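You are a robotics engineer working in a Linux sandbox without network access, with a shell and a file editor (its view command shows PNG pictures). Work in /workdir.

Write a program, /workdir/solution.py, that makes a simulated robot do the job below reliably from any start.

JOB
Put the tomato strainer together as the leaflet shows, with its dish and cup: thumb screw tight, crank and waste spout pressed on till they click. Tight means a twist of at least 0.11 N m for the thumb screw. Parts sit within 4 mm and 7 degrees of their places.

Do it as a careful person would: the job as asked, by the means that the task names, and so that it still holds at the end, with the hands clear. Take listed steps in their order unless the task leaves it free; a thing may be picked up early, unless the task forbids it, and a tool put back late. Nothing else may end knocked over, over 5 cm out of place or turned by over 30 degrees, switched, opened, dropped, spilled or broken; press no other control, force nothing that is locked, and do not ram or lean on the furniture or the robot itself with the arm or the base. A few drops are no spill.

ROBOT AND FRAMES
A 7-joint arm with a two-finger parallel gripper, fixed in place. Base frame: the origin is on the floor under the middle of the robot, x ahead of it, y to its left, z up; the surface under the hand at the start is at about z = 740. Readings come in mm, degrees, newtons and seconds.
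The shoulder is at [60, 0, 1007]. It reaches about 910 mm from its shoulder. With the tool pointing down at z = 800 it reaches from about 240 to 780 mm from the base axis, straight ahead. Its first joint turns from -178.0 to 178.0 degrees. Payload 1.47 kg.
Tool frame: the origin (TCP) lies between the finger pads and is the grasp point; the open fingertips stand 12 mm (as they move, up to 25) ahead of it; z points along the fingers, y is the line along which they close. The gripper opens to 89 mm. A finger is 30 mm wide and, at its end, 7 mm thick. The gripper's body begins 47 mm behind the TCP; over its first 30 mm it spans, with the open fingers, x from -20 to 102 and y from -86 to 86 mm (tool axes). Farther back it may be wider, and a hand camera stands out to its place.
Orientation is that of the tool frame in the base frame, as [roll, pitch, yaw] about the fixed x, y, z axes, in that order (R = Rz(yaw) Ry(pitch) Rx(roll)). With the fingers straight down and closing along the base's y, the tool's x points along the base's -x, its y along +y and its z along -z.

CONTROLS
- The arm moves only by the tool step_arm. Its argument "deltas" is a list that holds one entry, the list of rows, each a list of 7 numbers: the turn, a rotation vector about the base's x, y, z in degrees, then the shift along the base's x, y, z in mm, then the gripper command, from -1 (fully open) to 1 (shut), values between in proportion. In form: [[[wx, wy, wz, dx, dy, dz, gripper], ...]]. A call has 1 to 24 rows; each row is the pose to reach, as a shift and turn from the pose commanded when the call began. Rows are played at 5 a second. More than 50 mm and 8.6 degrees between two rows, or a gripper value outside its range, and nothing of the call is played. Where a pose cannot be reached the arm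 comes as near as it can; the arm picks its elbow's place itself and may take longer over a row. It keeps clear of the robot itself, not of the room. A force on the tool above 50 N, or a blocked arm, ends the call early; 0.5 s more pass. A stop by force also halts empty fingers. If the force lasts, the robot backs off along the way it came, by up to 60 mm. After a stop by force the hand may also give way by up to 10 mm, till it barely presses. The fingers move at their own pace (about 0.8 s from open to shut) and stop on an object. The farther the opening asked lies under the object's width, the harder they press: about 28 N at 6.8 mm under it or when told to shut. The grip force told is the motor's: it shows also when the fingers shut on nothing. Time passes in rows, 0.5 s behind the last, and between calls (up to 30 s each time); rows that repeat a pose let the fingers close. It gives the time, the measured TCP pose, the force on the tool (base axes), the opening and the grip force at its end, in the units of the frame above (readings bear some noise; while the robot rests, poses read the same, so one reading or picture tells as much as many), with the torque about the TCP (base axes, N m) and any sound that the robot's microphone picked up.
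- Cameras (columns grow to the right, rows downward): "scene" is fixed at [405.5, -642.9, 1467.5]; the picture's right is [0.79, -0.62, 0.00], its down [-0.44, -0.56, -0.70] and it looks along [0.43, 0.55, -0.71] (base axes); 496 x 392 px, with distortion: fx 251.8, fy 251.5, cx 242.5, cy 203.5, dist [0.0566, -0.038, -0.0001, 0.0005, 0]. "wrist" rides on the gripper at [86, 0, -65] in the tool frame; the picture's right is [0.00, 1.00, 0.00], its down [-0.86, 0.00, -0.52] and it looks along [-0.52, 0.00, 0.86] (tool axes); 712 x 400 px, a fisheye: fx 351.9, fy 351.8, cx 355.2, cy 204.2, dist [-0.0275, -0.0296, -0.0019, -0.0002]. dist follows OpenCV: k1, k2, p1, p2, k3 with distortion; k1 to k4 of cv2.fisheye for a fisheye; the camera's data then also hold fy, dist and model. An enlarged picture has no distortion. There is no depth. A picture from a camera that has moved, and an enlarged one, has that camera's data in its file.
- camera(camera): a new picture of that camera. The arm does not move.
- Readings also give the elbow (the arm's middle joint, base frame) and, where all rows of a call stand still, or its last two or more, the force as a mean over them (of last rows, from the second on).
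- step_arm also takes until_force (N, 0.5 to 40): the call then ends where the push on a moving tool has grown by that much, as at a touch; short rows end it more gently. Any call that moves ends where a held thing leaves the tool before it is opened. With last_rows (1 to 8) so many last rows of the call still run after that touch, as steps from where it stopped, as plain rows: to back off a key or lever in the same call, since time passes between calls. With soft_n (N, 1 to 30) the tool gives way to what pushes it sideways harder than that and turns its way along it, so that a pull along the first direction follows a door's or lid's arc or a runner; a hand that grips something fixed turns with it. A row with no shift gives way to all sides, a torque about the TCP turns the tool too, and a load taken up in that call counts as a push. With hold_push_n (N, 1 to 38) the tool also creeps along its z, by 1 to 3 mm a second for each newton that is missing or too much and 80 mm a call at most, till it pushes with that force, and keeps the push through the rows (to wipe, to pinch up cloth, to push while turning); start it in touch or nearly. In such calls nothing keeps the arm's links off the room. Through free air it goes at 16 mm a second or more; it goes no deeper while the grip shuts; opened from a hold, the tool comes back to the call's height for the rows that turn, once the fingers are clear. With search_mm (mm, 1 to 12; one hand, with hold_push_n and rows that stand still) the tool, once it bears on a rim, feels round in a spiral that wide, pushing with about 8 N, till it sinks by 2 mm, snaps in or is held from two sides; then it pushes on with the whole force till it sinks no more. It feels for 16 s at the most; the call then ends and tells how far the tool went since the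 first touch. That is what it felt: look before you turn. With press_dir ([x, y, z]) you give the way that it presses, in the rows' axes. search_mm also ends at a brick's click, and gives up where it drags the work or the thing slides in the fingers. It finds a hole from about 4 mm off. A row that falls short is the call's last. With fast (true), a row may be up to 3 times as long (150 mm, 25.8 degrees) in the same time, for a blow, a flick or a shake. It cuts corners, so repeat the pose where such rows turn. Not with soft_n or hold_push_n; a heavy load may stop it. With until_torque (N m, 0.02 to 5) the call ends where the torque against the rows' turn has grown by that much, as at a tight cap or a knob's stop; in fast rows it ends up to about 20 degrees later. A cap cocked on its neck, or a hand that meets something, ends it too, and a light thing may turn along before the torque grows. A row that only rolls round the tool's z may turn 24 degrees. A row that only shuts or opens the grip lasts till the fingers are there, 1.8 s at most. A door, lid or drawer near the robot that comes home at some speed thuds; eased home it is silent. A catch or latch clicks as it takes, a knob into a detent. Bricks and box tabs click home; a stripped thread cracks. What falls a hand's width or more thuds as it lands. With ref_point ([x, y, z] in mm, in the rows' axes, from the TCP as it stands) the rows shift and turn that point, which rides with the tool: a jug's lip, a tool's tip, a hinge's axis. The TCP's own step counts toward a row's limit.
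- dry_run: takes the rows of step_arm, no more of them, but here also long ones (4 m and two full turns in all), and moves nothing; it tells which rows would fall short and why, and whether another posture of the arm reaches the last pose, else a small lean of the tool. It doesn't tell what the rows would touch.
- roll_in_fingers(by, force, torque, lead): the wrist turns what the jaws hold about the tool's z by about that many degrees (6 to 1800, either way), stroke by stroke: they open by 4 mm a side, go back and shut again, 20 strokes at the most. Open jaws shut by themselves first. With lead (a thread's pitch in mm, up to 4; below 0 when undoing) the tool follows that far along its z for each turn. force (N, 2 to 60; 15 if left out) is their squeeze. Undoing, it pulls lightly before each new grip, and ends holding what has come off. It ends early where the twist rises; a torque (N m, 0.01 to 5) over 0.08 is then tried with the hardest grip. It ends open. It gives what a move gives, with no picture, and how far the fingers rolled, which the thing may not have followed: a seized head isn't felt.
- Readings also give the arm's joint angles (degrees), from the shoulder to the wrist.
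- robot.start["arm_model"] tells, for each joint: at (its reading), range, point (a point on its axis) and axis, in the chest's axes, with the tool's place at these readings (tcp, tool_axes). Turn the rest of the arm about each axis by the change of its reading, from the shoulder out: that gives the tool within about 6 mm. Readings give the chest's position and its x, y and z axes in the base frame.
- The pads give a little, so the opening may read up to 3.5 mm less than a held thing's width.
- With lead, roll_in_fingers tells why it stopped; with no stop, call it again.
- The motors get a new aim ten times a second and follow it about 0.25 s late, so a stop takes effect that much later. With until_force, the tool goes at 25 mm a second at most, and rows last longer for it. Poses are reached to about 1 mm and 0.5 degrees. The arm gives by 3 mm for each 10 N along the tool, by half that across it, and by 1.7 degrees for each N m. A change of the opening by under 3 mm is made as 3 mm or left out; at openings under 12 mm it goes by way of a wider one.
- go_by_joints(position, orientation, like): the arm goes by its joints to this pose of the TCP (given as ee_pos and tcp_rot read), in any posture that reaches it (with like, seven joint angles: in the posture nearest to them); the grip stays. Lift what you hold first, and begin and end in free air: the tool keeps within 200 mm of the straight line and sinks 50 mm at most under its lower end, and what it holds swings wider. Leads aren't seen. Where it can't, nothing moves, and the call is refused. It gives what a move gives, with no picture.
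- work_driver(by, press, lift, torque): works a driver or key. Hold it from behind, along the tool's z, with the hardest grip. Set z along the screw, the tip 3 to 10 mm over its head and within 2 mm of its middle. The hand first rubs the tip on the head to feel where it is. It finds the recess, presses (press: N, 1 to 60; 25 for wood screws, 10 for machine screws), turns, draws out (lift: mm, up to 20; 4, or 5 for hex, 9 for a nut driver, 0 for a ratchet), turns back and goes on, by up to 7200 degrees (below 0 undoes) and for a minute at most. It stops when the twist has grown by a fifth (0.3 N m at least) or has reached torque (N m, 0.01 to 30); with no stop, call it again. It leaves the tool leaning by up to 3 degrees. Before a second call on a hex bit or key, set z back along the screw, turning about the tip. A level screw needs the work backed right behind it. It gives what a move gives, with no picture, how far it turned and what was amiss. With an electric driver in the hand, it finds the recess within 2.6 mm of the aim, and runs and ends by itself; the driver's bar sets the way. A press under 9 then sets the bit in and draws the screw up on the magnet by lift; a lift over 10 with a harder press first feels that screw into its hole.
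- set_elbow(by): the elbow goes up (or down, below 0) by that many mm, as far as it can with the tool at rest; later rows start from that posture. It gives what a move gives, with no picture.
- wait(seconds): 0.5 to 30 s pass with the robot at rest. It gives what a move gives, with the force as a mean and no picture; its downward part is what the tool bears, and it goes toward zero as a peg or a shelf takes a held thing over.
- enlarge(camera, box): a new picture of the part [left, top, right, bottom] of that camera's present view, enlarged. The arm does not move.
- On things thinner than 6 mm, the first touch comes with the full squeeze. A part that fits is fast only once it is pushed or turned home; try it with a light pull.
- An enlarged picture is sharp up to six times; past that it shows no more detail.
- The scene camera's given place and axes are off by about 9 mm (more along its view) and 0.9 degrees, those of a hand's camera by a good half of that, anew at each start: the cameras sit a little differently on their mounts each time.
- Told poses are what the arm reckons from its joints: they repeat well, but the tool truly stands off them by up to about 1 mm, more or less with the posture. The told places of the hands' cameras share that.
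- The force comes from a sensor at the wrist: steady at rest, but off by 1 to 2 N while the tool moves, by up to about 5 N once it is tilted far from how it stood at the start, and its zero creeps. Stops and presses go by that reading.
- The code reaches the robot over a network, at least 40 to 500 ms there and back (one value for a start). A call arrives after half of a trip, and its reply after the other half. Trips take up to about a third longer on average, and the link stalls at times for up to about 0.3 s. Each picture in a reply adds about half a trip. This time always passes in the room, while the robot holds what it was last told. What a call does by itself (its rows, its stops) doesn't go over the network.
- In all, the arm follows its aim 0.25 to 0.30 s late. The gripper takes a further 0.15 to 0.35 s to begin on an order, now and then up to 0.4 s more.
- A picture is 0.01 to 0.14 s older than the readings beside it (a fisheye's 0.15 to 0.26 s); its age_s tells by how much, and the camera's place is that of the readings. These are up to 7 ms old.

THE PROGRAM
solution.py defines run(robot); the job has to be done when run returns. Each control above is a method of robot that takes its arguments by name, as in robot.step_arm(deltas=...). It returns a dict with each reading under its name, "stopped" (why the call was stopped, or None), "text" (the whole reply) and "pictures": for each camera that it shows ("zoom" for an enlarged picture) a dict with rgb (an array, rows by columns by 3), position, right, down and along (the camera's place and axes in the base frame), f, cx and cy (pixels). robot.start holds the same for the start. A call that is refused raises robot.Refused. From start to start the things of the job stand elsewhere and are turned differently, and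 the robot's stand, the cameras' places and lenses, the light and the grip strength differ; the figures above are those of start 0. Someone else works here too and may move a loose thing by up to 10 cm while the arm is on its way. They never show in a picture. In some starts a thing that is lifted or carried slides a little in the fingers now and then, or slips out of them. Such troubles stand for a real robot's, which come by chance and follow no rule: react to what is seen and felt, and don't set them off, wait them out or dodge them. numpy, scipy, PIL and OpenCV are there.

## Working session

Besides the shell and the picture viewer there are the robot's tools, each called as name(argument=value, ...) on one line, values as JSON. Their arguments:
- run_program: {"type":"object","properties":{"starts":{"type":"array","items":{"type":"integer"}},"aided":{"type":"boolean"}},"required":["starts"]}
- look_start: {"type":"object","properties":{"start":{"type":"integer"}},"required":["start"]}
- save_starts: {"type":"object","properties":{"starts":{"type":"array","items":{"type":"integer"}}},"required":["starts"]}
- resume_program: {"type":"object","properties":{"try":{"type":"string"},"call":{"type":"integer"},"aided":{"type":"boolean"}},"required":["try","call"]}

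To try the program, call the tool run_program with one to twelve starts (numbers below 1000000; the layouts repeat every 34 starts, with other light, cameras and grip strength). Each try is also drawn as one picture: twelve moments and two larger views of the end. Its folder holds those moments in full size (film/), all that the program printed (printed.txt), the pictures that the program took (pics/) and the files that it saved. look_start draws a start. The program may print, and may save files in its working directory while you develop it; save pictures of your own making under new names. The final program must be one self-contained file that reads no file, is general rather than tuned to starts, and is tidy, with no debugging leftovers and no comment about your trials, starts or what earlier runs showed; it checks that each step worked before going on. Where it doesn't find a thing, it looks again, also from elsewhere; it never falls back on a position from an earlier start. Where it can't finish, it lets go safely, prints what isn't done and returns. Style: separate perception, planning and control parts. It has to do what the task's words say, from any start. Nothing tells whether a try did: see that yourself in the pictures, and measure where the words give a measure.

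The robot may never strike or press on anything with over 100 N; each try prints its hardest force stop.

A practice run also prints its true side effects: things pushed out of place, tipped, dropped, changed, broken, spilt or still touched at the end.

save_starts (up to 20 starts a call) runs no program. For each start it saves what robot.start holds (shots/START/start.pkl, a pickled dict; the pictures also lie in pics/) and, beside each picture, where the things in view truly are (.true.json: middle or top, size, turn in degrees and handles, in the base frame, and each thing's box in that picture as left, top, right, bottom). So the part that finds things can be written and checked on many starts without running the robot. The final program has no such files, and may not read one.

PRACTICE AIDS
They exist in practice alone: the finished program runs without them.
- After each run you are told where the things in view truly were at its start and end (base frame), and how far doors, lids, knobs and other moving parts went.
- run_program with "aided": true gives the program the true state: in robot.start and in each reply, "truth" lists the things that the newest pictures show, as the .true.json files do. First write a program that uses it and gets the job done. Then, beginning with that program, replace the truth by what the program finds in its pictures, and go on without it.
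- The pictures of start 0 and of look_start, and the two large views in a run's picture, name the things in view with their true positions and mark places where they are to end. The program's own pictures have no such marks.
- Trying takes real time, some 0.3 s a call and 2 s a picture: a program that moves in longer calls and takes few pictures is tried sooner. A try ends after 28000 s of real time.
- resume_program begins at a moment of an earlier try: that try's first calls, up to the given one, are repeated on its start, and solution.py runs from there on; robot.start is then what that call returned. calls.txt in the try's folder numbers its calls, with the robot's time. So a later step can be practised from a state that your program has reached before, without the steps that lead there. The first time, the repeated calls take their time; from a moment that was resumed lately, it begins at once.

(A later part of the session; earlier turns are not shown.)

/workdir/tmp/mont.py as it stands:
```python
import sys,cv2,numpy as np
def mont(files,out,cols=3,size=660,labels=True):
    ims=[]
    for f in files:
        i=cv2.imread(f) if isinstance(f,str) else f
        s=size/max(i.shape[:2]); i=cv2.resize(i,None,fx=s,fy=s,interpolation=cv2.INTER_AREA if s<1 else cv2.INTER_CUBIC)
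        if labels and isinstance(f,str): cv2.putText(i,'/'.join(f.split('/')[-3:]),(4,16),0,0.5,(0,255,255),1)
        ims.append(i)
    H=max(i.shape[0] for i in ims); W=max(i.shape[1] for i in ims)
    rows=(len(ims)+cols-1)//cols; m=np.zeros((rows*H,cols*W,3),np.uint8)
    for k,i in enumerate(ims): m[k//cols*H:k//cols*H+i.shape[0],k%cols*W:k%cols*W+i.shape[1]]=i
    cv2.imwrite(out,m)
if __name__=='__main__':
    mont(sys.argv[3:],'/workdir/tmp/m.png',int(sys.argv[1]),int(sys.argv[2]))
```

```bash
cd /workdir && cat src/25_find* src/30_paths* src/32_room*
```

```text
# =============================================================================
# Perception: finding things by their colours and outlines
# =============================================================================

COLOURS = ('table', 'wood', 'orange', 'yellow', 'blue', 'black', 'pale', 'hidden')
WOOD, HIDDEN = COLOURS.index('wood'), COLOURS.index('hidden')

# What a pixel of a colour (column) counts where a thing's colour (row) should be seen.
CREDIT = np.array([[0, 0, 0, 0, 0, 0, 0, 0],
                   [-1, 1, 0, 0, 0, 0, 0, 0],
                   [-1, -0.3, 1, -0.3, -0.5, -0.3, -0.5, 0],
                   [-1, -0.3, 0.5, 1, -0.5, -0.3, -0.5, 0],
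                   [-1, -0.7, -0.5, -0.5, 1, 0.3, -0.3, 0],
                   [-1, -0.7, -0.5, -0.5, 0, 1, 0, 0],
                   [-1, -0.7, -0.5, -0.5, -0.5, 0.5, 1, 0]])


def table_tone(views):
    """The logarithm of the table's green, by which colours are told in any light."""
    pixels = np.log(np.vstack([cv2.blur(view.rgb, (3, 3))[::4, ::4].reshape(-1, 3) for view in views]) + 4.0)
    green = (pixels[:, 0] - pixels[:, 1] < -0.1) & (pixels[:, 2] - pixels[:, 1] < -0.03)
    return np.median(pixels[green] if green.any() else pixels, axis=0)


def colour_map(view, tone, hand):
    """Each pixel's colour.  The hand and the room round the table count as hidden."""
    light = np.log(cv2.GaussianBlur(view.rgb.astype(np.float32), (0, 0), 0.8) + 4) - tone
    red, blue, bright = light[..., 0] - light[..., 1], light[..., 2] - light[..., 1], light[..., 1]
    rules = {'yellow': (blue < -0.5) & (red < 0.75), 'orange': red > 0.7, 'blue': blue - red > 0.25,
             'wood': (red > 0.25) & (red - blue > 0.33), 'table': (red + blue < 0.2) & (np.abs(bright + 0.1) < 0.6),
             'black': bright < -0.35}
    colours = np.select(list(rules.values()), [COLOURS.index(c) for c in rules], COLOURS.index('pale')).astype(np.uint8)
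    hidden = (colours == COLOURS.index('black')) & (grown(drawing(hand, view.tool, view), 18) > 0)
    table = cv2.findNonZero(cv2.erode(np.uint8(colours == 0), np.ones((7, 7))))
    if table is not None and view.fisheye is not None:
        room = cv2.fillConvexPoly(np.ones_like(colours), cv2.convexHull(table), 0)
        hidden |= (room > 0) & ((colours != COLOURS.index('orange')) | (bright < -1))
    colours[hidden] = HIDDEN
    return colours


def grown(mask, pixels):
    return cv2.dilate(mask, np.ones((2 * pixels + 1, 2 * pixels + 1), np.uint8))


def paint(shape, T, pixels, size):
    """A picture of a shape's colours (0: none), given where its points fall."""
    canvas = np.zeros(size[::-1], np.uint8)
    corners = np.split(np.int32(np.clip(pixels, -2000, 3000) * 8), np.cumsum([len(lump) for _, lump in shape.lumps]))
    for i in np.argsort(shape.lump_centres @ T[2, :3]):
        cv2.fillConvexPoly(canvas, cv2.convexHull(corners[i]), COLOURS.index(shape.lumps[i][0]), shift=3)
    return canvas


def drawing(shape, T, view):
    return paint(shape, T, view.project(apply(T, shape.points)), view.size)


class Search:
    """Looks for one thing in some views; what the other known things account for is left out."""

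    def __init__(self, name, views, known):
        self.shape, self.views, self.colour = SHAPES[name], views, COLOURS.index(MARKS[name][0])
        self.mark = np.array(MARKS[name][1], float)
        self.maps = []
        for view in views:
            colours = view.colours.copy()
            for other, T in known.items():
                if other != name:
                    drawn = grown(drawing(SHAPES[other], T, view), 7 if other == 'leaflet' else 2)
                    taken = drawn > 0 if other == 'leaflet' else CREDIT[drawn, colours] > 0
                    colours[taken & ((colours != WOOD) | (self.colour == WOOD) | (other == 'leaflet'))] = HIDDEN
            self.maps.append(colours)

    def score(self, T):
        """Near 1 where the outline at T fills a patch of the right colours in all views."""
        credit = area = 0.0
        for view, colours in zip(self.views, self.maps):
            pixels = view.project(apply(T, self.shape.points))
            band = int(np.clip(0.15 * self.shape.radius * view.scale_at(T[:3, 3]), 3, 12))
            low = np.maximum(pixels.min(0) - band, 0).astype(int)
            high = np.minimum(pixels.max(0) + band + 2, view.size).astype(int)
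            if np.any(high - low < 2):
                continue
            drawn, seen = paint(self.shape, T, pixels - low, high - low), colours[low[1]:high[1], low[0]:high[0]]
            around = (grown(np.uint8(drawn == self.colour), band) > 0) & (drawn == 0)
            credit += CREDIT[drawn, seen].sum() - np.sum(around & (seen == self.colour))
            area += np.sum((drawn > 0) * np.where(seen == HIDDEN, 0.15, 1.0))
        return credit / (area + 40)

    def seeds(self, height):
        """Where the middles of patches of the thing's colour would lie at that height."""
        found = []
        for view, colours in zip(self.views, self.maps):
            patch = cv2.morphologyEx(np.uint8(colours == self.colour), cv2.MORPH_CLOSE, np.ones((3, 3)))
            for erosion in (3, 9, 21):
                _, _, stats, middles = cv2.connectedComponentsWithStats(cv2.erode(patch, np.ones((erosion,) * 2)))
                for stat, middle in zip(stats[1:], middles[1:]):
                    point = view.at_height(middle, height)[0]
                    span = (max(stat[2:4]) + erosion) / view.scale_at(point)
                    if (0.3 < span / self.shape.radius < 4 and norm(point[:2]) < 1150
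                            and all(norm(point - other) > 0.25 * self.shape.radius for other in found)):
                        found.append(point)
        return found

    def climb(self, T, free=False):
        """Slides and turns the thing as long as its score grows; if free, also lifts and tilts it."""
        score, step = self.score(T), 0.15 * self.shape.radius
        while step > 0.7:
            turn = np.degrees(step / self.shape.radius)
            tries = [shifted(T, sign * step * axis) for axis in ((X, Y, Z) if free else (X, Y)) for sign in (1, -1)]
            tries += [turned(T, sign * turn * axis, apply(T, self.mark))
                      for axis in ((X, Y, Z) if free else (Z,)) for sign in (1, -1)]
            scores = [self.score(t) for t in tries]
            if max(scores) > score + 1e-3:
                T, score = tries[int(np.argmax(scores))], max(scores)
            else:
                step /= 2
        return score, T

    def candidates(self, ways, possible=lambda point: True):
        """Scores and poses, the best first.  ways: poses whose place on the table and turn about z are open."""
        tries = []
        for way in ways:
            yaws = (0,) if self.shape.round and abs(way[2, 2]) > 0.99 else range(0, 360, 30)
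            for seed in filter(possible, self.seeds(apply(way, self.mark)[2])):
                poses = (turned(way, Z * yaw, (0, 0, 0)) for yaw in yaws)
                poses = (shifted(T, seed - apply(T, self.mark)) for T in poses)
                tries += best_first((self.score(T), T) for T in poses)[:2]
        return best_first(self.climb(T) for _, T in best_first(tries)[:4 + len(ways)])


def best_first(scored):
    return sorted(scored, key=itemgetter(0), reverse=True)


# =============================================================================
# Perception: where a part is exactly
# =============================================================================

class Squeezed(Shape):
    """A soft thing, narrowed along a direction of the base frame."""

    def __init__(self, shape, direction, share):
        super().__init__(*shape.solids)
        self.direction, self.share = direction, share

    def edges(self, T, eye, spacing):
        points, tangents = super().edges(T, eye, spacing)
        return points - (1 - self.share) * np.outer((points - T[:3, 3]) @ self.direction, self.direction), tangents


def sight(shape, guesses, views, spread, axes, enough=0.8, reaches=(6, 3, 1.5, 0.8, 0.5)):
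    """Fits from each guess till one agrees well enough.  Returns the best agreement and pose."""
    best = 0.0, guesses[0]
    for guess in guesses:
        T = fit_pose(shape, guess, views, spread, pose(apply(guess, shape.centre), axes), reaches)
        best = max(best, (agreement(shape, T, views), T), key=itemgetter(0))
        if best[0] > enough:
            break
    return best


def lookalikes(name, T):
    """Poses whose outlines can't be told from T's from afar."""
    if name == 'auger':
        return [T @ pose(axes=rot(Z * spin)) for spin in range(0, 360, 60)]
    if name in ('spout', 'bushing'):
        return [T, turned(T, T[:3, 0] * 180, apply(T, SHAPES[name].centre))]
    return [T]


def sight_lying(name, guess, views, free=False):
    """A part that rests on something: at the guess's height and tilt, unless these are free."""
    level = axes_from(Z, guess[:3, 2] if abs(guess[2, 2]) < 0.9 else X)
    height, tilt = (8, 10) if free else (0.5, 0.5)
    spread = (10, 10, height, 30 if name == 'auger' else tilt, tilt, 10)
    return sight(SHAPES[name], lookalikes(name, guess), views, spread, level, enough=1, reaches=(8, 4, 2, 1, 0.5))


def sight_held(name, held, view, gap, enough):
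    """A part in the fingers, where it may have slid.  Returns the agreement and its pose in the tool frame."""
    shape, tool = SHAPES[name], view.tool
    if name == 'bushing':
        shape = Squeezed(shape, tool[:3, 1], min(gap / 32, 1))
    slides = [pose()] + [turned(pose((x, 0, z)), Y * pitch, (0, 0, 14)) for x, z, pitch in (
        (0, 6, 0), (7, 0, 0), (-7, 0, 0), (0, 0, 10), (0, 0, -10), (0, 0, 22), (0, 0, -22), (0, 12, 0))]
    spread = (4, 0.5, 4, 8 if name == 'auger' else 2, 7, 2)
    quality, T = sight(shape, [tool @ slide @ held for slide in slides], [view], spread, tool[:3, :3], enough)
    return quality, inverse(tool) @ T


def sight_seated(name, guess, views):
    """A part in its seat, which leaves it little play but along and about its own z."""
    sideways = 3 if name in ('dish', 'cup', 'plunger') else 1.2
    guesses = [guess @ pose((0, 0, along)) for along in (0, 6, -6)]
    if name == 'crank':
        guesses = [guess @ pose(axes=rot(Z * spin)) for spin in (0, 10, -10, 22, -22, 40, -40, 65, -65, 90, -90)]
    shape = SHAPES[name]
    fits = []
    for guess in guesses:
        frame = pose(apply(guess, shape.centre * Z), guess[:3, :3])
        T = fit_pose(shape, guess, views, (sideways, sideways, 4, 2, 2, 12), frame)
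        fits.append((agreement(shape, T, views), T))
        if fits[-1][0] > 0.7:
            break
    return best_first(fits)[0]


# =============================================================================
# Planning: paths
# =============================================================================

def lean_and_facing(T):
    """A tool pose's swing away from straight down, and its facing, counted so that the last joint can follow."""
    lean = shortest_turn(-Z, T[:3, 2])
    outward = heading(T[:3, 3] - WRIST_TO_TCP[2] * T[:3, 2] - SHOULDER)
    return lean, outward + wrapped(heading(rot(-lean) @ T[:3, 0]) - outward)


def path_through(poses, stride, turn=7.5):
    """Poses along straight lines through the given ones, at most a stride and a turn apart."""
    path = []
    for a, b in zip(poses, poses[1:]):
        (lean_a, facing_a), (lean_b, facing_b) = lean_and_facing(a), lean_and_facing(b)
        if abs(wrapped(facing_b - facing_a)) < 20:
            facing_b = facing_a + wrapped(facing_b - facing_a)
        sweep = np.hypot(norm(lean_b - lean_a), facing_b - facing_a) * 1.1
        count = int(max(norm(b[:3, 3] - a[:3, 3]) / stride, sweep / turn)) + 1
        for t in np.arange(1, count + 1) / count:
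            path.append(pose(a[:3, 3] + t * (b[:3, 3] - a[:3, 3]),
                             rot(lean_a + t * (lean_b - lean_a)) @ tool_axes(facing_a + t * (facing_b - facing_a))))
    return path


def swing_between(start, end):
    """Joint angles along the way that the arm takes when it goes by its joints."""
    return np.linspace(start, end, int(np.abs((end - start) * (3, 3, 2, 2, 1, 1, 0.7)).max() / 7) + 3)


# =============================================================================
# Planning: keeping clear of things
# =============================================================================

OBSTACLES = {**SHAPES,
             'rest': Shape(Block('wood', (-277.5, -32, 0), (277.5, 32, 10)),
                           Block('wood', (-277.5, -26, 0), (277.5, 26, 45))),
             'block': Shape(SHAPES['block'].solids[0]),
             'leaflet': Shape(*(Block('pale', (-210, -30 * (side < 0), 0), (210, 30 * (side > 0), 282),
                                      pose((0, -96.5 * side, 0), rot(X * -20 * side))) for side in (-1, 1)))}


@lru_cache(None)
def part_skin(name):
    return SHAPES[name].skin(9)


class Room:
    """Where things are, and what the hand holds: (name, pose in the tool frame) or None."""
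    FAR, MARGIN, FOREARM_RADIUS = 40.0, 25.0, 65.0
    # Ways over things: how far up, and how far in towards the robot.
    DETOURS = ((0, 0), (35, 0), (35, 50), (70, 0), (70, 70), (120, 0), (120, 80), (180, 50), (180, 140), (260, 140))

    def __init__(self):
        self.places = {}
        self.load = None

    @contextmanager
    def supposing(self, name, place):
        """The room as it would be with a thing at that place."""
        places, self.places = self.places, {**self.places, name: place}
        try:
            yield
        finally:
            self.places = places

    def centre(self, name):
        return apply(self.places[name], SHAPES[name].centre)

    def is_over(self, name, point, margin=0.0):
        """Whether the point lies over a thing's outline."""
        if name not in self.places:
            return False
        local, points = apply(inverse(self.places[name]), point)[:2], SHAPES[name].points[:, :2]
        return bool(np.all((local > points.min(0) - margin) & (local < points.max(0) + margin)))

    def gap(self, points, ignore=(), nearest=FAR):
        """How near the points come to the table or a thing."""
        if 'table' not in ignore:
            nearest = min(nearest, points[:, 2].min() - TABLE)
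        for name, T in self.places.items():
            shape = OBSTACLES[name]
            if name in ignore:
                continue
            local = apply(inverse(T), points)
            near = np.all((local > shape.points.min(0) - nearest) & (local < shape.points.max(0) + nearest), axis=1)
            if near.any():
                nearest = min(nearest, shape.distance(T, points[near]).min())
        return nearest

    def clearance(self, tool, opening, joints=None, ignore=(), loaded=True):
        """How near the arm, the hand and its load come to anything; minus infinity out of reach."""
        joints = best_posture(tool) if joints is None else joints
        if joints is None:
            return -np.inf
        points = hand_skin(round(opening))
        if self.load and loaded:
            points = np.vstack([points, apply(self.load[1], part_skin(self.load[0]))])
        elbow, wrist = elbow_and_wrist(joints)
        forearm = self.gap(np.linspace(elbow[0], wrist[0], 8), ignore, self.FAR + self.FOREARM_RADIUS)
        return min(self.gap(apply(tool, points), ignore), forearm - self.FOREARM_RADIUS)

    def line_is_clear(self, start, end, opening, least):
        return all(self.clearance(T, opening) >= least for T in path_through([start, end], 20, 10))

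    def swing_is_clear(self, start, end, opening):
        """Whether the way by the joints is clear, and as direct as the robot wants it."""
        swing = swing_between(start, end)
        tools = [tool_pose(joints) for joints in swing]
        points = np.array([T[:3, 3] for T in tools])
        aside = np.linalg.norm(points[:, None] - np.linspace(points[0], points[-1], 20), axis=2).min(1).max()
        return (aside < 180 and points[:, 2].min() > min(points[[0, -1], 2]) - 40
                and all(self.clearance(T, opening, joints) >= self.MARGIN for T, joints in zip(tools, swing)))

    def route(self, start, joints, goal, opening, by_joints=True):
        """A clear way as a list of legs (pose, joint angles or None for a straight line), or None."""
        if best_posture(goal) is None:
            return None
        leaving = min(self.clearance(start, opening, joints) - 1, self.MARGIN)
        arriving = min(self.clearance(goal, opening) - 1, self.MARGIN)
        if is_near(start, goal, 130, 30) and self.line_is_clear(start, goal, opening, max(min(leaving, arriving), 4)):
            return [(goal, None)]
        for swinging in (True, False) if by_joints else (False,):
            for lift, pull in self.DETOURS:
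                level = max(start[2, 3], goal[2, 3]) + lift if lift else -np.inf
                rise, over = (shifted(T, Z * max(level - T[2, 3], 0) - pull * unit(T[:3, 3] * (1, 1, 0)))
                              for T in (start, goal))
                first, last = nearest_posture(rise, joints) if lift else joints, best_posture(over)
                if first is None or last is None:
                    continue
                if not (self.swing_is_clear(first, last, opening) if swinging
                        else self.line_is_clear(rise, over, opening, self.MARGIN - 5)):
                    continue
                middle = (over, last if swinging else None)
                if not lift:
                    return [middle]
                if self.line_is_clear(start, rise, opening, leaving) and self.line_is_clear(over, goal, opening, arriving):
                    return [(rise, None), middle, (goal, None)]
        return None
```

```bash
cd /workdir && cat src/35_plan* src/40_arm* src/45_eyes* src/50_hand*
```

```text
# =============================================================================
# Planning: where to look from, how to take a part and how to put it down
# =============================================================================

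HOVER = 60.0


def cheapest(candidates, surcharge):
    """The best (cost, item) among (cost, item) pairs, given a surcharge that is slow to reckon."""
    best = np.inf, None
    for cost, item in sorted(candidates, key=itemgetter(0)):
        if cost >= best[0]:
            break
        best = min(best, (cost + surcharge(item), item), key=itemgetter(0))
    return best


def spun(T, direction, count):
    """T turned about its own z in equal steps, from where that direction of it points most nearly down."""
    down = -T[2, :3]
    first = heading(down) - heading(direction) if count > 2 and min(norm(down[:2]), norm(direction[:2])) > 0.2 else 0
    return [T @ pose(axes=rot(Z * (first + step * 360 / count))) for step in range(count)]


def bother(tool, near=None):
    """A first guess at how unhandy a tool pose is; with near, also how far it is from that pose."""
    lean, facing = lean_and_facing(tool)
    cost = 0.15 * norm(lean) + 0.06 * abs(wrapped(facing - heading(tool[:3, 3]))) + (np.inf if norm(lean) > 95 else 0)
    if near is not None:
        cost += 0.6 * turn_between(tool, near) + 0.2 * norm((tool - near)[:2, 3])
    return cost


class Planner:
    """Chooses tool poses that the arm reaches at ease and that keep the hand clear."""
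    REGRIP = 150.0

    def __init__(self, room):
        self.room = room

    def trouble(self, tools, opening, ignore=(), least=1.0):
        """What it costs to be at all these tool poses; infinite if one is out of reach or not clear."""
        strain, gap = 0.0, np.inf
        for tool in tools:
            joints = best_posture(tool)
            if joints is None or joints[3] < 38:
                return np.inf
            strain = max(strain, awkwardness(joints)[0])
            gap = min(gap, self.room.clearance(tool, opening, joints, ('table', *ignore), loaded=False))
            if gap < least or apply(tool, hand_skin(round(opening)))[:, 2].min() < TABLE + 0.8:
                return np.inf
        return 0.6 * strain + 2 * max(7 - gap, 0)

    def vantage(self, mount, target, distance, facing=None, lean=31.0):
        """A tool pose whose camera looks at the target from about that far, facing and lean; or None."""
        facing = heading(target) if facing is None else facing
        candidates = []
        for turn, tip, more in product((0, 25, -25, 50, -50, 90, -90, 135, -135), range(0, 76, 15), (0, 50, 110)):
            for towards in (facing + turn, heading(target)):
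                R = tool_axes(facing + turn, tip if towards != facing + turn else tip + lean % 15, towards)
                ray = R @ mount[:3, :3] @ rot(X * 8)[:, 2]
                tool = pose(target - (distance + more) * ray - R @ mount[:3, 3], R)
                candidates.append((0.5 * turn_between(tool, pose(axes=tool_axes(facing, lean))) + 0.25 * more, tool))
        return cheapest(candidates, lambda tool: 0.3 * self.trouble([tool], FULL_OPENING, least=Room.MARGIN + 5))[1]

    def seating(self, name, held, home, opening, near=None):
        """The cost and the tool pose that put a part, held so, at its home."""
        seat, grip = SEATS[name], inverse(held)
        out = self.room.places['stand'][:3, :3] @ seat.out
        tools = [T @ grip for T in spun(home, grip[:3, 2], 2 if name == 'dish' else 24)]
        shifts = (0 * Z, Z * HOVER, out * seat.lead / 2, out * seat.lead + above(out))
        return cheapest([(bother(tool, near), tool) for tool in tools],
                        lambda tool: self.trouble([shifted(tool, shift) for shift in shifts], opening, (name,)))

    def grasp(self, name, place, home, near=None, regrip=True):
        """The cost and the (grip, tool pose) to take a part for its home, or else to lay it out anew."""
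        ignore = ('rest',) if self.room.is_over('rest', apply(place, SHAPES[name].centre), 5) else ()
        onward = {}

        def surcharge(item):
            grip, tool = item
            cost = self.trouble([shifted(tool, Z * lift) for lift in (0, HOVER, 15, 35)], grip.opening, ignore)
            if cost < np.inf and grip not in onward:
                onward[grip] = self.seating(name, inverse(grip.tool), home, grip.opening - 6)[0]
                if onward[grip] == np.inf and regrip:
                    onward[grip] = self.REGRIP + self.laying(name, inverse(grip.tool), place, home, grip.opening)[0]
            return cost + onward.get(grip, 0)

        candidates = [(grip, T @ grip.tool) for grip in GRIPS[name]
                      for T in spun(place, grip.approach, {'dish': 2, 'crank': 1}.get(name, 24))]
        with self.room.supposing(name, place):
            return cheapest([(grip.cost + bother(tool, near) + 90 * abs(tool[2, 1]), (grip, tool))
                             for grip, tool in candidates if tool[2, 2] < -0.3 and abs(tool[2, 1]) < 0.6], surcharge)

    def free_spots(self, name, near):
        """Points of the table with room for a part and the hand, the handiest first."""
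        front = min(self.room.centre(other)[0] for other in self.room.places if other != name)
        spots = []
        for x, y in product(np.arange(front + 30, 760, 30), range(-480, 640, 30)):
            spot, wanted = np.array([x, y, TABLE + 8]), SHAPES[name].radius + 60
            room = self.room.gap(spot[None], ('table', name), wanted)
            if room > SHAPES[name].radius + 15 and 380 < norm(spot[:2]) < 720:
                spots.append((0.05 * abs(norm(spot[:2]) - 540) + 0.03 * norm(spot - near) + wanted - room, spot))
        return sorted(spots, key=itemgetter(0))

    def laying(self, name, held, place, home, opening):
        """The cost and the tool pose that lay a part, held so, on the table where it is handier than at its place."""
        grip, shape = inverse(held), SHAPES[name]
        spots = self.free_spots(name, place[:3, 3])
        candidates = []
        for (cost, spot), (rank, tilt), yaw in product(spots[:9:4], enumerate(TILTS[name]), range(0, 360, 30)):
            T = turned(resting(name, tilt), Z * yaw, (0, 0, 0))
            T = shifted(T, (spot - apply(T, shape.centre)) * (1, 1, 0))
            T = spun(T, grip[:3, 2], 4 if shape.round and abs(T[2, 2]) < 0.9 else 1)[0]
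            if rank == 0 or (abs(T[2, 2]) < 0.6 and abs(place[2, 2]) > 0.6):
                candidates.append((cost + 40 * rank + bother(T @ grip) + 90 * abs((T @ grip)[2, 1]), (rank, T)))

        def surcharge(item):
            rank, T = item
            cost = self.trouble([shifted(T @ grip, Z * lift) for lift in (0, HOVER)], opening, (name,))
            if cost < np.inf:
                cost += min(self.grasp(name, T, home, regrip=False)[0], self.REGRIP * (2 if rank else 3))
            return cost

        cost, item = cheapest([(cost * 3, item) for cost, item in candidates], surcharge)
        return cost, None if item is None else item[1] @ grip


def above(out):
    """From where a part is lined up with its seat to where it arrives: a level way in is begun from above."""
    return Z * 45 * (1 - abs(out[2]))


# =============================================================================
# Control: the arm
# =============================================================================

class Arm:
    """Moves the tool, and keeps the newest readings and what has been heard."""
    ROWS = 24

    def __init__(self, robot):
        self.robot, self.reading = robot, robot.start
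        self.opening = FULL_OPENING
        self.heard = ''

    def note(self, reply):
        self.reading = reply
        self.heard += ' '.join(line for line in reply['text'].splitlines() if 'heard' in line)
        return reply['stopped']

    @property
    def tool(self):
        axes = Rotation.from_euler('xyz', self.reading['tcp_rot'], degrees=True).as_matrix()
        return pose(self.reading['ee_pos'], axes)

    @property
    def joints(self):
        return np.array(self.reading['joint angles'], float)

    @property
    def gap(self):
        return float(self.reading['finger_gap'])

    @property
    def force(self):
        return np.array(self.reading['ft_force'], float)

    @property
    def is_holding(self):
        return self.gap > 1.2 and self.reading['finger_force'] > 1.2

    def rest(self, seconds=0.5):
        self.note(self.robot.wait(seconds=seconds))

    def follow(self, poses, **options):
        """Goes through the poses, five a second.  Returns why it stopped early, or None."""
        command = float(np.clip(1 - 2 * self.opening / FULL_OPENING, -1, 1))
        for first in range(0, len(poses), self.ROWS):
            start = self.tool
            rows = [[*rotvec(T[:3, :3] @ start[:3, :3].T), *(T[:3, 3] - start[:3, 3]), command]
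                    for T in poses[first:first + self.ROWS]]
            stopped = self.note(self.robot.step_arm(deltas=[np.round(rows, 4).tolist()], **options))
            if stopped:
                return stopped
        return None

    def move(self, *targets, stride=30.0, **options):
        return self.follow(path_through([self.tool, *targets], stride), **options)

    def shift(self, shift, stride=20.0, **options):
        return self.move(shifted(self.tool, shift), stride=stride, **options)

    def settle(self, *targets):
        """Goes to a near pose as exactly as the arm can, and comes to rest."""
        return self.follow(path_through([self.tool, *targets], 15) + [targets[-1]] * 2)

    def swing(self, target, joints):
        angles = Rotation.from_matrix(target[:3, :3]).as_euler('xyz', degrees=True)
        return self.note(self.robot.go_by_joints(position=target[:3, 3].tolist(), orientation=angles.tolist(),
                                                 like=joints.tolist()))

    def grip(self, opening):
        self.opening = opening
        self.follow([self.tool] * 3)

    def roll(self, degrees, torque, pitch):
        """Screws in what lies between the fingers.  Returns why it stopped, or None; it ends open."""
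        stopped = self.note(self.robot.roll_in_fingers(by=degrees, force=15, torque=torque, lead=pitch))
        self.opening = max(self.gap, 36)
        return stopped


# =============================================================================
# Control: the hand's camera
# =============================================================================

class Eyes:
    """Takes pictures with the hand's camera."""
    SIZE = np.array([712, 400])

    def __init__(self, arm, room):
        self.arm, self.room = arm, room
        self.lens = arm.robot.start['pictures']['wrist']
        told = pose(self.lens['position'], axes_from(self.lens['along'], self.lens['right']))
        self.told_mount = self.mount = inverse(arm.tool) @ told
        self.tone = None

    def view(self, picture):
        axes = axes_from(picture['along'], picture['right']) @ self.told_mount[:3, :3].T
        tool = pose(self.arm.tool[:3, 3], axes)
        return View(picture, tool, self.mount, [(hand_shape(self.arm.gap), tool)])

    def tell_colours(self, views):
        if self.tone is None:
            self.tone = table_tone(views)
        for view in views:
            view.colours = colour_map(view, self.tone, view.covers[0][0])
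        return views

    def wide(self):
        self.arm.rest()
        return self.view(self.arm.robot.camera(camera='wrist')['pictures']['wrist'])

    def close(self, name, points, margin=14.0):
        """An enlarged picture of some points of a thing, with a margin (mm) round them."""
        self.arm.rest()
        lens = View(self.lens, self.arm.tool, self.mount)
        pixels = np.clip(lens.project(points), 0, self.SIZE)
        side = np.ptp(pixels, axis=0).max() + 2 * margin * lens.scale_at(points.mean(0))
        half = np.clip(side, 120, self.SIZE[1]) / 2
        middle = np.clip((pixels.min(0) + pixels.max(0)) / 2, half, self.SIZE - half)
        box = [int(round(v)) for v in (*(middle - half), *(middle + half))]
        view = self.view(self.arm.robot.enlarge(camera='wrist', box=box)['pictures']['zoom'])
        things = {other: T for other, T in self.room.places.items() if other in SEATS or other == 'stand'}
        if self.room.load:
            things[self.room.load[0]] = view.tool @ self.room.load[1]
        sample = points[::len(points) // 150 + 1]
        view.covers += [(SHAPES[other], T) for other, T in things.items()
                        if other != name and SHAPES[other].hides(T, sample, view.eye).any()]
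        return view


# =============================================================================
# Control: getting about, and finding things
# =============================================================================

class Mishap(Exception):
    """Something went wrong that another try may put right."""


class Missing(Mishap):
    """A part isn't where it was thought to be; near is where to look first."""

    def __init__(self, what, near):
        super().__init__(what)
        self.near = near


class Scout:
    """Takes the hand about the table, and keeps the room's places true."""
    SURVEY = ((600, -280), (550, -30), (640, 200), (560, 460))
    FARTHER = ((430, 130), (760, 330), (480, 620), (430, -330), (740, -60), (720, 560), (640, -470))
    FIXTURES = ('stand', 'leaflet', 'rest', 'block')
    BY_SIZE = ('hopper', 'dish', 'cup', 'auger', 'screen', 'plunger', 'spout', 'crank', 'bushing', 'screw')
    AGREED = 0.5

    def __init__(self, arm, room):
        self.arm, self.room = arm, room
        self.eyes, self.planner = Eyes(arm, room), Planner(room)

    def check_load(self):
        if self.room.load and not self.arm.is_holding:
            name, held = self.room.load
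            self.room.load = None
            raise Missing(f'the {name} slipped out of the fingers', apply(self.arm.tool @ held, SHAPES[name].centre))

    def go(self, goal):
        """Goes to a tool pose by a clear way."""
        arm = self.arm
        if goal is None:
            raise Mishap('no pose of the hand is in reach and clear')
        if not self.room.load and abs(arm.gap - arm.opening) > 4:
            arm.grip(arm.opening)
        for by_joints in (True, False, True):
            legs = self.room.route(arm.tool, arm.joints, goal, arm.gap, by_joints)
            try:
                for target, joints in legs or ():
                    stopped = arm.move(target) if joints is None else arm.swing(target, joints)
                    self.check_load()
                    if stopped:
                        raise Mishap(f'the arm was stopped on its way: {stopped}')
                    if not is_near(arm.tool, target, 6, 4):
                        break
            except arm.robot.Refused:
                continue
            if is_near(arm.tool, goal, 6, 4):
                return
        raise Mishap('the arm finds no way')

    def face(self, target, distance, facing=None, lean=31.0):
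        self.go(self.planner.vantage(self.eyes.mount, target, distance, facing, lean))

    def overlook(self, spot, distance=460):
        self.face(np.array([*spot[:2], TABLE]), distance, facing=heading(spot) / 3)
        return self.eyes.wide()

    def survey(self):
        """Finds the stand, the parts and the things that are in the way."""
        places = self.room.places
        views = []
        for count, spot in enumerate(self.SURVEY + self.FARTHER, 1):
            views.append(self.overlook(spot))
            if count >= len(self.SURVEY):
                self.spot_all(('stand',), self.eyes.tell_colours(views))
            if 'stand' in places:
                break
        else:
            raise Mishap('the strainer\'s stand is not to be seen')
        self.spot_all(self.FIXTURES[1:] + ('hopper', 'dish', 'cup', 'plunger'), views)
        self.calibrate()
        for view in views:
            view.camera = view.tool @ self.eyes.mount
        self.spot_all(self.FIXTURES[1:] + self.BY_SIZE, views)

    def spot_all(self, names, views):
        """Notes the rough places of things that lie as they were laid out."""
        for name in names:
            found = Search(name, views, self.room.places).candidates(
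                attitudes(name)[:1], lambda point: name not in CRADLED or self.room.is_over('rest', point, 10))
            if found and found[0][0] > 0.1:
                self.room.places[name] = found[0][1]
        if 'spout' in names and 'spout' in self.room.places:
            forward = self.room.places['stand'][:3, 0]
            self.room.places['spout'] = max(lookalikes('spout', self.room.places['spout']), key=lambda T: T[:3, 2] @ forward)

    def calibrate(self):
        """Measures the stand's place, and the camera's seat on the hand, from several sides."""
        stand, views, seen = self.room.places['stand'], [], []
        ahead = heading(stand[:3, 1])
        for target, distance, facing, lean in (((-10, 0, 110), 260, 90, 10), ((20, 0, 120), 230, 0, 0),
                                               ((90, 0, 30), 400, 0, 31), ((30, 0, 120), 260, 0, 55),
                                               ((50, 0, 110), 250, -90, 0)):
            self.face(apply(stand, target), distance, ahead + facing, lean)
            points = STAND.points if distance > 300 else STAND.points[STAND.points[:, 0] < 100]
            view = self.eyes.close('stand', apply(stand, points))
            rough = Search('stand', self.eyes.tell_colours([view]), {}).climb(stand)[1]
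            seen.append(fit_pose(STAND, rough, [view], (6, 6, 6, 1, 1, 2), reaches=(6, 4, 2, 1)))
            views.append(view)
        self.room.places['stand'], self.eyes.mount = fit_stand_and_mount(seen, self.eyes.mount, views)

    def stand_from_here(self, near):
        """The stand's pose as this posture of the arm has it, seen round a point."""
        stand = self.room.places['stand']
        points = apply(stand, part_skin('stand'))
        points = points[np.linalg.norm(points - near, axis=1) < 80]
        view = self.eyes.close('stand', points)
        T = fit_pose(STAND, stand, [view], (0.8, 0.8, 0.8, 0.03, 0.03, 0.05), pose(near), reaches=(2, 1, 0.6))
        return T if agreement(STAND, T, [view]) > 0.55 else stand

    def picture_of(self, name, place=None):
        place = self.room.places[name] if place is None else place
        return self.eyes.close(name, apply(place, SHAPES[name].points))

    def inspect(self, name):
        """Measures the place of a loose part that is in view."""
        view = self.picture_of(name)
        quality, T = sight_lying(name, self.room.places[name], [view])
        if quality < self.AGREED + 0.15:
            rough = Search(name, self.eyes.tell_colours([view]), self.room.places).climb(self.room.places[name])[1]
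            quality, T = best_first([(quality, T), sight_lying(name, rough, [view])])[0]
        if quality < self.AGREED:
            raise Missing(f'the {name} is not where it was', self.room.centre(name))
        self.room.places[name] = T

    def inspect_load(self, enough=0.7):
        """Measures how the part sits in the fingers.  Returns how well the picture agrees."""
        name, held = self.room.load
        view = self.picture_of(name, self.arm.tool @ held)
        self.check_load()
        quality, held = sight_held(name, held, view, self.arm.gap, enough)
        self.room.load = name, held
        return quality

    def search(self, name, near):
        """Looks for a lost part, first near a point and then all over the table."""
        places = self.room.places
        places.pop(name, None)
        self.arm.opening = FULL_OPENING
        self.arm.rest(1.5)
        spots = sorted(self.SURVEY + self.FARTHER, key=lambda spot: norm(near[:2] - spot))
        for spot in ([] if near is None else [near]) + spots:
            try:
                views = self.eyes.tell_colours([self.overlook(spot, 400)])
                tried = []
                for score, T in Search(name, views, places).candidates(attitudes(name)):
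                    centre = apply(T, SHAPES[name].centre)
                    if score > 0.1 and len(tried) < 2 and all(norm(centre - other) > 30 for other in tried):
                        tried.append(centre)
                        if self.confirm(name, T):
                            return
            except Mishap as mishap:
                print(f'Looking for the {name}: {mishap}.')
        raise Mishap(f'the {name} is not to be seen')

    def confirm(self, name, rough):
        """Looks at a likely place from two sides, and notes the part's pose if it is there."""
        shape, views = SHAPES[name], []
        centre = apply(rough, shape.centre)
        axis = heading(rough[:3, 2]) if abs(rough[2, 2]) < 0.9 else heading(centre) + 90
        with self.room.supposing(name, rough):
            for facing in (axis, axis + 180):
                self.face(centre, 150 + 1.3 * shape.radius, facing, 0)
                views.append(self.eyes.close(name, apply(rough, shape.points), margin=30))
        search = Search(name, self.eyes.tell_colours(views), self.room.places)
        found = search.candidates(attitudes(name), lambda point: norm((point - centre)[:2]) < shape.radius + 25)
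        climbed = best_first(search.climb(T, free=True) for T in [rough] + [T for _, T in found[:3]])
        quality, T = best_first(sight_lying(name, T, views, free=True) for _, T in climbed[:3])[0]
        if quality > self.AGREED:
            self.room.places[name] = T
        return quality > self.AGREED
```

```bash
cd /workdir && cat src/60_job*; cat tmp/p1.py; cat tmp/dev.py
```

```text
# =============================================================================
# Control: handling the parts
# =============================================================================

class Fitter:
    """Takes parts up and fits them."""
    # Sideways shifts (mm) for the tries at a seat.
    NUDGES = ((0, 0), (0, 0), (1.3, 0), (-1.3, 0), (0, 1.3), (0, -1.3))

    def __init__(self, robot):
        self.arm, self.room = Arm(robot), Room()
        self.scout = Scout(self.arm, self.room)
        self.planner = self.scout.planner
        self.release = FULL_OPENING

    def home(self, name, stand=None):
        """Where a part belongs.  The spout follows the screen, which hangs a little in the barrel."""
        places = self.room.places
        home = (places['stand'] if stand is None else stand) @ SEATS[name].home
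        if name == 'spout':
            home = home @ inverse(places['stand'] @ SEATS['spout'].home) @ places['screen'] @ pose(Z * 98)
        return home

    def way_out(self, name):
        return self.room.places['stand'][:3, :3] @ SEATS[name].out

    def offsets(self, name, T):
        """How far a pose stands out of the part's seat, how far to its side, and its tilt from it."""
        home, out = self.home(name), self.way_out(name)
        point = SHAPES[name].centre * Z
        shift = apply(T, point) - apply(home, point)
        tilt = angle_between(T[:3, 2], home[:3, 2])
        if name == 'dish':
            tilt = max(tilt, min(angle_between(T[:3, 0], side * home[:3, 0]) for side in (1, -1)))
        return shift @ out, norm(shift - (shift @ out) * out), tilt

    def is_on_its_way(self, name, T):
        """Whether a part at T is in its seat's mouth, so that it can only move along the way in."""
        out, aside, tilt = self.offsets(name, T)
        return abs(SEATS[name].out[2]) < 0.5 and out < SEATS[name].lead - 8 and aside < 8 and tilt < 12

    def take(self, name):
        """Grips a part, and lifts it unless it is in its seat's mouth."""
        arm, room = self.arm, self.room
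        tool = None
        for _ in range(4):
            previous = tool
            _, plan = self.planner.grasp(name, room.places[name], self.home(name), near=previous)
            if plan is None:
                raise Missing(f'there is no way to grip the {name}', room.centre(name))
            grip, tool = plan
            if previous is not None and is_near(tool, previous, 20, 20):
                break
            arm.opening = grip.opening
            self.scout.go(shifted(tool, Z * HOVER))
            self.scout.inspect(name)
        arm.opening = grip.opening
        arm.settle(shifted(tool, Z * (HOVER - 15)))
        arm.follow(path_through([arm.tool, shifted(tool, Z * 8)], 5) + path_through([shifted(tool, Z * 8), tool], 2),
                   until_force=4)
        if is_near(arm.tool, tool, 3.5, 5):
            arm.grip(grip.squeeze)
        if not arm.is_holding or abs(arm.gap - grip.width) > 6:
            arm.grip(grip.opening)
            arm.shift(Z * HOVER)
            raise Missing(f'the fingers missed the {name}', room.centre(name))
        place = room.places.pop(name)
        held = inverse(arm.tool) @ place
        room.load = name, shifted(held, -Y * (held @ grip.tool)[1, 3])
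        self.release = grip.opening - 6
        if not self.is_on_its_way(name, place):
            arm.shift(Z * 45, stride=12)

    def let_go(self):
        """Opens the fingers and takes them away upwards."""
        name, held = self.room.load
        self.room.places[name], self.room.load = self.arm.tool @ held, None
        self.arm.grip(self.release)
        self.arm.shift(Z * HOVER, stride=15)

    def lay_aside(self):
        """Puts the held part on the table, so that it can be gripped in a better way."""
        name, held = self.room.load
        tool = self.planner.laying(name, held, self.arm.tool @ held, self.home(name), self.release + 6)[1]
        self.scout.go(None if tool is None else shifted(tool, Z * 40))
        self.arm.move(shifted(tool, Z * 12), stride=4, until_force=3)
        self.arm.move(shifted(tool, -Z * 6), stride=1.2, until_force=2.5)
        self.scout.check_load()
        self.let_go()

    def seating(self, name, stand=None, near=None):
        return self.planner.seating(name, self.room.load[1], self.home(name, stand), self.release, near)[1]

    def insert(self, name):
        """Brings the held part to its seat and pushes it home.  Returns whether it got there."""
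        arm, scout, seat, out = self.arm, self.scout, SEATS[name], self.way_out(name)
        quality = scout.inspect_load()
        if self.is_on_its_way(name, arm.tool @ self.room.load[1]):
            arm.shift(out * (seat.lead - self.offsets(name, arm.tool @ self.room.load[1])[0]), stride=4, until_force=20)
            arm.shift(above(out))
        tool = self.seating(name)
        if tool is None:
            return False
        scout.go(shifted(tool, out * seat.lead + above(out)))
        stand = scout.stand_from_here(apply(self.home(name), SHAPES[name].centre * Z))
        across_way = axes_from(out, stand[:3, 1])[:, :2]
        for nudge in self.NUDGES:
            for _ in range(3):
                tool = self.seating(name, stand, near=tool)
                if tool is None:
                    arm.shift(above(out))
                    return False
                arm.settle(shifted(tool, out * seat.lead))
                held = self.room.load[1]
                quality = scout.inspect_load(enough=0.9 * quality)
                if is_near(held, self.room.load[1], 3, 3):
                    break
            tool = shifted(tool @ held @ inverse(self.room.load[1]), across_way @ nudge)
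            if self.push_home(name, tool):
                return True
            arm.move(shifted(tool, out * seat.lead), stride=5)
            scout.check_load()
        arm.shift(above(out))
        return False

    def push_home(self, name, tool):
        """Goes along the way in to the tool pose, gently.  Returns whether the part is home, with its click."""
        arm, seat, out = self.arm, SEATS[name], self.way_out(name)
        rows = path_through([arm.tool, shifted(tool, out * seat.lead)], 2)
        for (start, _), (end, stride) in zip(seat.legs, seat.legs[1:]):
            rows += path_through([shifted(tool, out * start), shifted(tool, out * end)], stride)
        arm.heard = ''
        arm.follow(rows, until_force=seat.push)
        self.scout.check_load()
        if (arm.tool - tool)[:3, 3] @ out > (6 if seat.snaps else 2.2):
            return False
        for _ in range(4 if seat.snaps else 0):
            if 'snap' in arm.heard or 'click' in arm.heard:
                return True
            if arm.force @ out < 22:
                arm.shift(-out * 3, stride=1, until_force=12)
        return not seat.snaps or 'snap' in arm.heard or 'click' in arm.heard

    def is_seated(self, name, slack=3.0):
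        """Looks at a part from where the hand is, notes its place, and tells whether that is its seat."""
        guess = self.room.places[name]
        quality, T = sight_seated(name, guess, [self.scout.picture_of(name)])
        if quality < Scout.AGREED - 0.05:
            self.scout.face(self.room.centre(name), 170 + SHAPES[name].radius, heading(self.room.places['stand'][:3, 1]), 50)
            quality, T = sight_seated(name, guess, [self.scout.picture_of(name)])
        if quality < Scout.AGREED - 0.05:
            raise Missing(f'the {name} has not stayed in its place', self.room.centre(name))
        self.room.places[name] = T
        out, aside, tilt = self.offsets(name, T)
        return np.hypot(out, aside) < slack and tilt < 6

    def tighten_screw(self):
        """Screws in the thumb screw that stands in its boss, till it is tight."""
        arm, scout, home = self.arm, self.scout, self.home('screw')
        start = self.room.places['screw'][2, 3]
        tool = pose((*home[:2, 3], start + 27 + fingertip(24.5)), tool_axes(heading(home[:3, 3])))
        arm.opening = 40
        scout.go(shifted(tool, Z * 40))
        tool = shifted(tool, (self.home('screw', scout.stand_from_here(home[:3, 3])) - home)[:3, 3] * (1, 1, 0))
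        arm.settle(shifted(tool, Z * 25))
        arm.move(tool, stride=3, until_force=4)
        stopped = 'the fingers do not get round it'
        if is_near(arm.tool, tool, 3, 3):
            for degrees in (1440, 1080, 720):
                stopped = arm.roll(degrees, SCREW_TWIST, SCREW_PITCH)
                if stopped:
                    break
        arm.grip(40)
        arm.shift(Z * HOVER)
        self.room.places['screw'] = shifted(home, -Z * SCREW_TRAVEL)
        scout.face(self.room.centre('screw'), 170, heading(self.room.places['stand'][:3, 1]), 75)
        quality, T = sight_seated('screw', self.room.places['screw'], [scout.picture_of('screw')])
        if quality < Scout.AGREED - 0.05:
            raise Missing('the thumb screw is not in its boss', home[:3, 3])
        self.room.places['screw'] = T
        return 'twist' in (stopped or '') and home[2, 3] - T[2, 3] > SCREW_TRAVEL - 1.5

    def hang_crank(self):
        """Sets the crank hanging straight down, by closing the fingers loosely round its handle."""
        arm, home = self.arm, self.home('crank')
        hanging = self.room.places['crank']
        if angle_between(hanging[:3, 0], home[:3, 0]) < 2:
            return
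        out = self.way_out('crank')
        tool = pose(apply(home, (68, 0, 58)), tool_axes(heading(out), -15)) @ pose(Z * (6 - fingertip(24)))
        arm.opening = 70
        self.scout.go(shifted(tool, Z * 90))
        arm.move(tool, stride=5, until_force=4)
        if is_near(arm.tool, tool, 4, 4):
            arm.grip(24)
            arm.grip(50)
            self.room.places['crank'] = pose(hanging[:3, 3], home[:3, :3])
        arm.shift(Z * 90)

    def place(self, name):
        """Gets a part into its seat from wherever it is."""
        if not self.room.load:
            self.take(name)
        if not self.insert(name):
            self.lay_aside()
            return False
        self.let_go()
        if name == 'crank':
            self.arm.rest(3)
            self.room.places[name] = pose(self.room.places[name][:3, 3], self.home(name)[:3, :3])
        return self.is_seated(name)


# =============================================================================
# The job
# =============================================================================

class Job:
    TRIES = 7

    def __init__(self, robot):
        self.fitter = Fitter(robot)
        self.arm, self.room, self.scout = self.fitter.arm, self.fitter.room, self.fitter.scout
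        self.done = []

    def fit(self, name):
        """Does one step of the leaflet, trying again after mishaps.  Returns whether it is done."""
        fitter, near, seated = self.fitter, self.room.places['stand'][:3, 3], False
        for _ in range(self.TRIES):
            try:
                if name not in self.room.places and not self.room.load:
                    self.scout.search(name, near)
                seated = seated or fitter.place(name)
                if seated and name == 'crank':
                    fitter.hang_crank()
                if seated and (name != 'screw' or fitter.tighten_screw()):
                    return True
                print(f'The {name} is not yet in its place.')
            except Missing as mishap:
                print(f'Trying again: {mishap}.')
                self.room.places.pop(name, None)
                near, seated = mishap.near, False
            except Mishap as mishap:
                print(f'Trying again: {mishap}.')
        return False

    def work(self):
        self.scout.survey()
        for name in SEATS:
            if not self.fit(name):
                return
            print(f'The {name} is in its place.')
            self.done.append(name)

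    def finish(self):
        """Leaves nothing in the hand, and the hand clear."""
        if self.room.load:
            self.fitter.lay_aside()
        self.arm.opening = FULL_OPENING
        self.scout.overlook((480, 0), 420)


def run(robot):
    job = Job(robot)
    for part in (job.work, job.finish):
        try:
            part()
        except (Mishap, robot.Refused) as mishap:
            print(f'Stopped: {mishap}.')
    left = [name for name in SEATS if name not in job.done]
    print('Not done: ' + ', '.join(left) + '.' if left else 'The strainer is put together.')
# offline planner test on survey data
from dev import *
MOUNT0=pose((86.3,0,-64.6),axes_from((-.5166,0,.8562),Y))
def layout(s):
    f=f'/workdir/tmp/lay{s}.pkl'
    if os.path.exists(f): return pickle.load(open(f,'rb'))
    d=pickle.load(open(f'/workdir/runs/009_start{s}/survey.pkl','rb')); hand=hand_shape(88.8)
    views=[View(p,t,MOUNT0) for p,t,_ in d]; tone=table_tone(views)
    for v in views: v.colours=colour_map(v,tone,hand)
    sc=Scout.__new__(Scout); sc.room=Room(); sc.spot_all(Scout.FIXTURES+Scout.BY_SIZE,views)
    P=sc.room.places; P['stand']=pose(np.round((P['stand'][:3,3]-(20,20,40))/50)*50+(20,20,40),rot(Z*-90))
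    pickle.dump(P,open(f,'wb')); return P
def desc(T):
    l,f=lean_and_facing(T); return f'lean {norm(l):.0f}>{heading(T[:3,2]):.0f} face {f:.0f}'
if __name__=='__main__':
  for s in map(int,sys.argv[1:]):
    room=Room(); room.places=layout(s); pl=Planner(room); S=room.places['stand']; print('start',s,S[:3,3])
    for n,seat in SEATS.items():
        t0=time.time(); home=S@seat.home; c,plan=pl.grasp(n,room.places[n],home)
        if plan is None: print('  ',n,'NONE',room.centre(n)); room.places[n]=home; continue
        g,T=plan; c2,T2=pl.seating(n,inverse(g.tool),home,g.opening-6)
        print(f'   {n:8s} r={norm(room.centre(n)[:2]):.0f} cost {c:.0f} grip#{GRIPS[n].index(g)} pick {desc(T)} | '+(f'seat {c2:.0f} {desc(T2)}' if T2 is not None else 'REGRIP'),f'{time.time()-t0:.1f}s')
        room.places[n]=home
import glob,pickle,sys,time,os,json
sys.path.insert(0,'/workdir/tmp')
from mont import mont
for f in sorted(glob.glob('/workdir/src/*.py')): exec(compile(open(f).read(),f,'exec'))
np.set_printoptions(precision=2,suppress=True,linewidth=200)
def loadv(f,mount=np.eye(4)): return View(pickle.load(open('/workdir/runs/'+f+'.pkl','rb'))[0],mount)
def overlay(v,items,crop=True,size=640):
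    im=v.rgb[:,:,::-1].copy(); allp=[]
    for sh,T in items:
        p,_=sh.edges(T,v.eye,4/v.scale_at(apply(T,sh.centre))); 
        for c,pl in v.covers:
            if c is not sh: p=p[~c.hides(pl,p,v.eye)]
        u=v.project(p); allp.append(u[v.holds(u)])
    u=np.vstack(allp)
    if not len(u): return im
    lo=np.maximum(u.min(0)-25,0).astype(int); hi=np.minimum(u.max(0)+25,v.size).astype(int)
    if not crop: lo=np.zeros(2,int); hi=v.size
    s=size/max(hi-lo); im=cv2.resize(im[lo[1]:hi[1],lo[0]:hi[0]],None,fx=s,fy=s,interpolation=cv2.INTER_CUBIC)
    for q in (u-lo+0.5)*s-0.5: cv2.circle(im,(int(q[0]*16),int(q[1]*16)),10,(255,0,255),-1,cv2.LINE_AA,4)
    return im
def six(T): return np.r_[T[:3,3],rotvec(T[:3,:3])]
```

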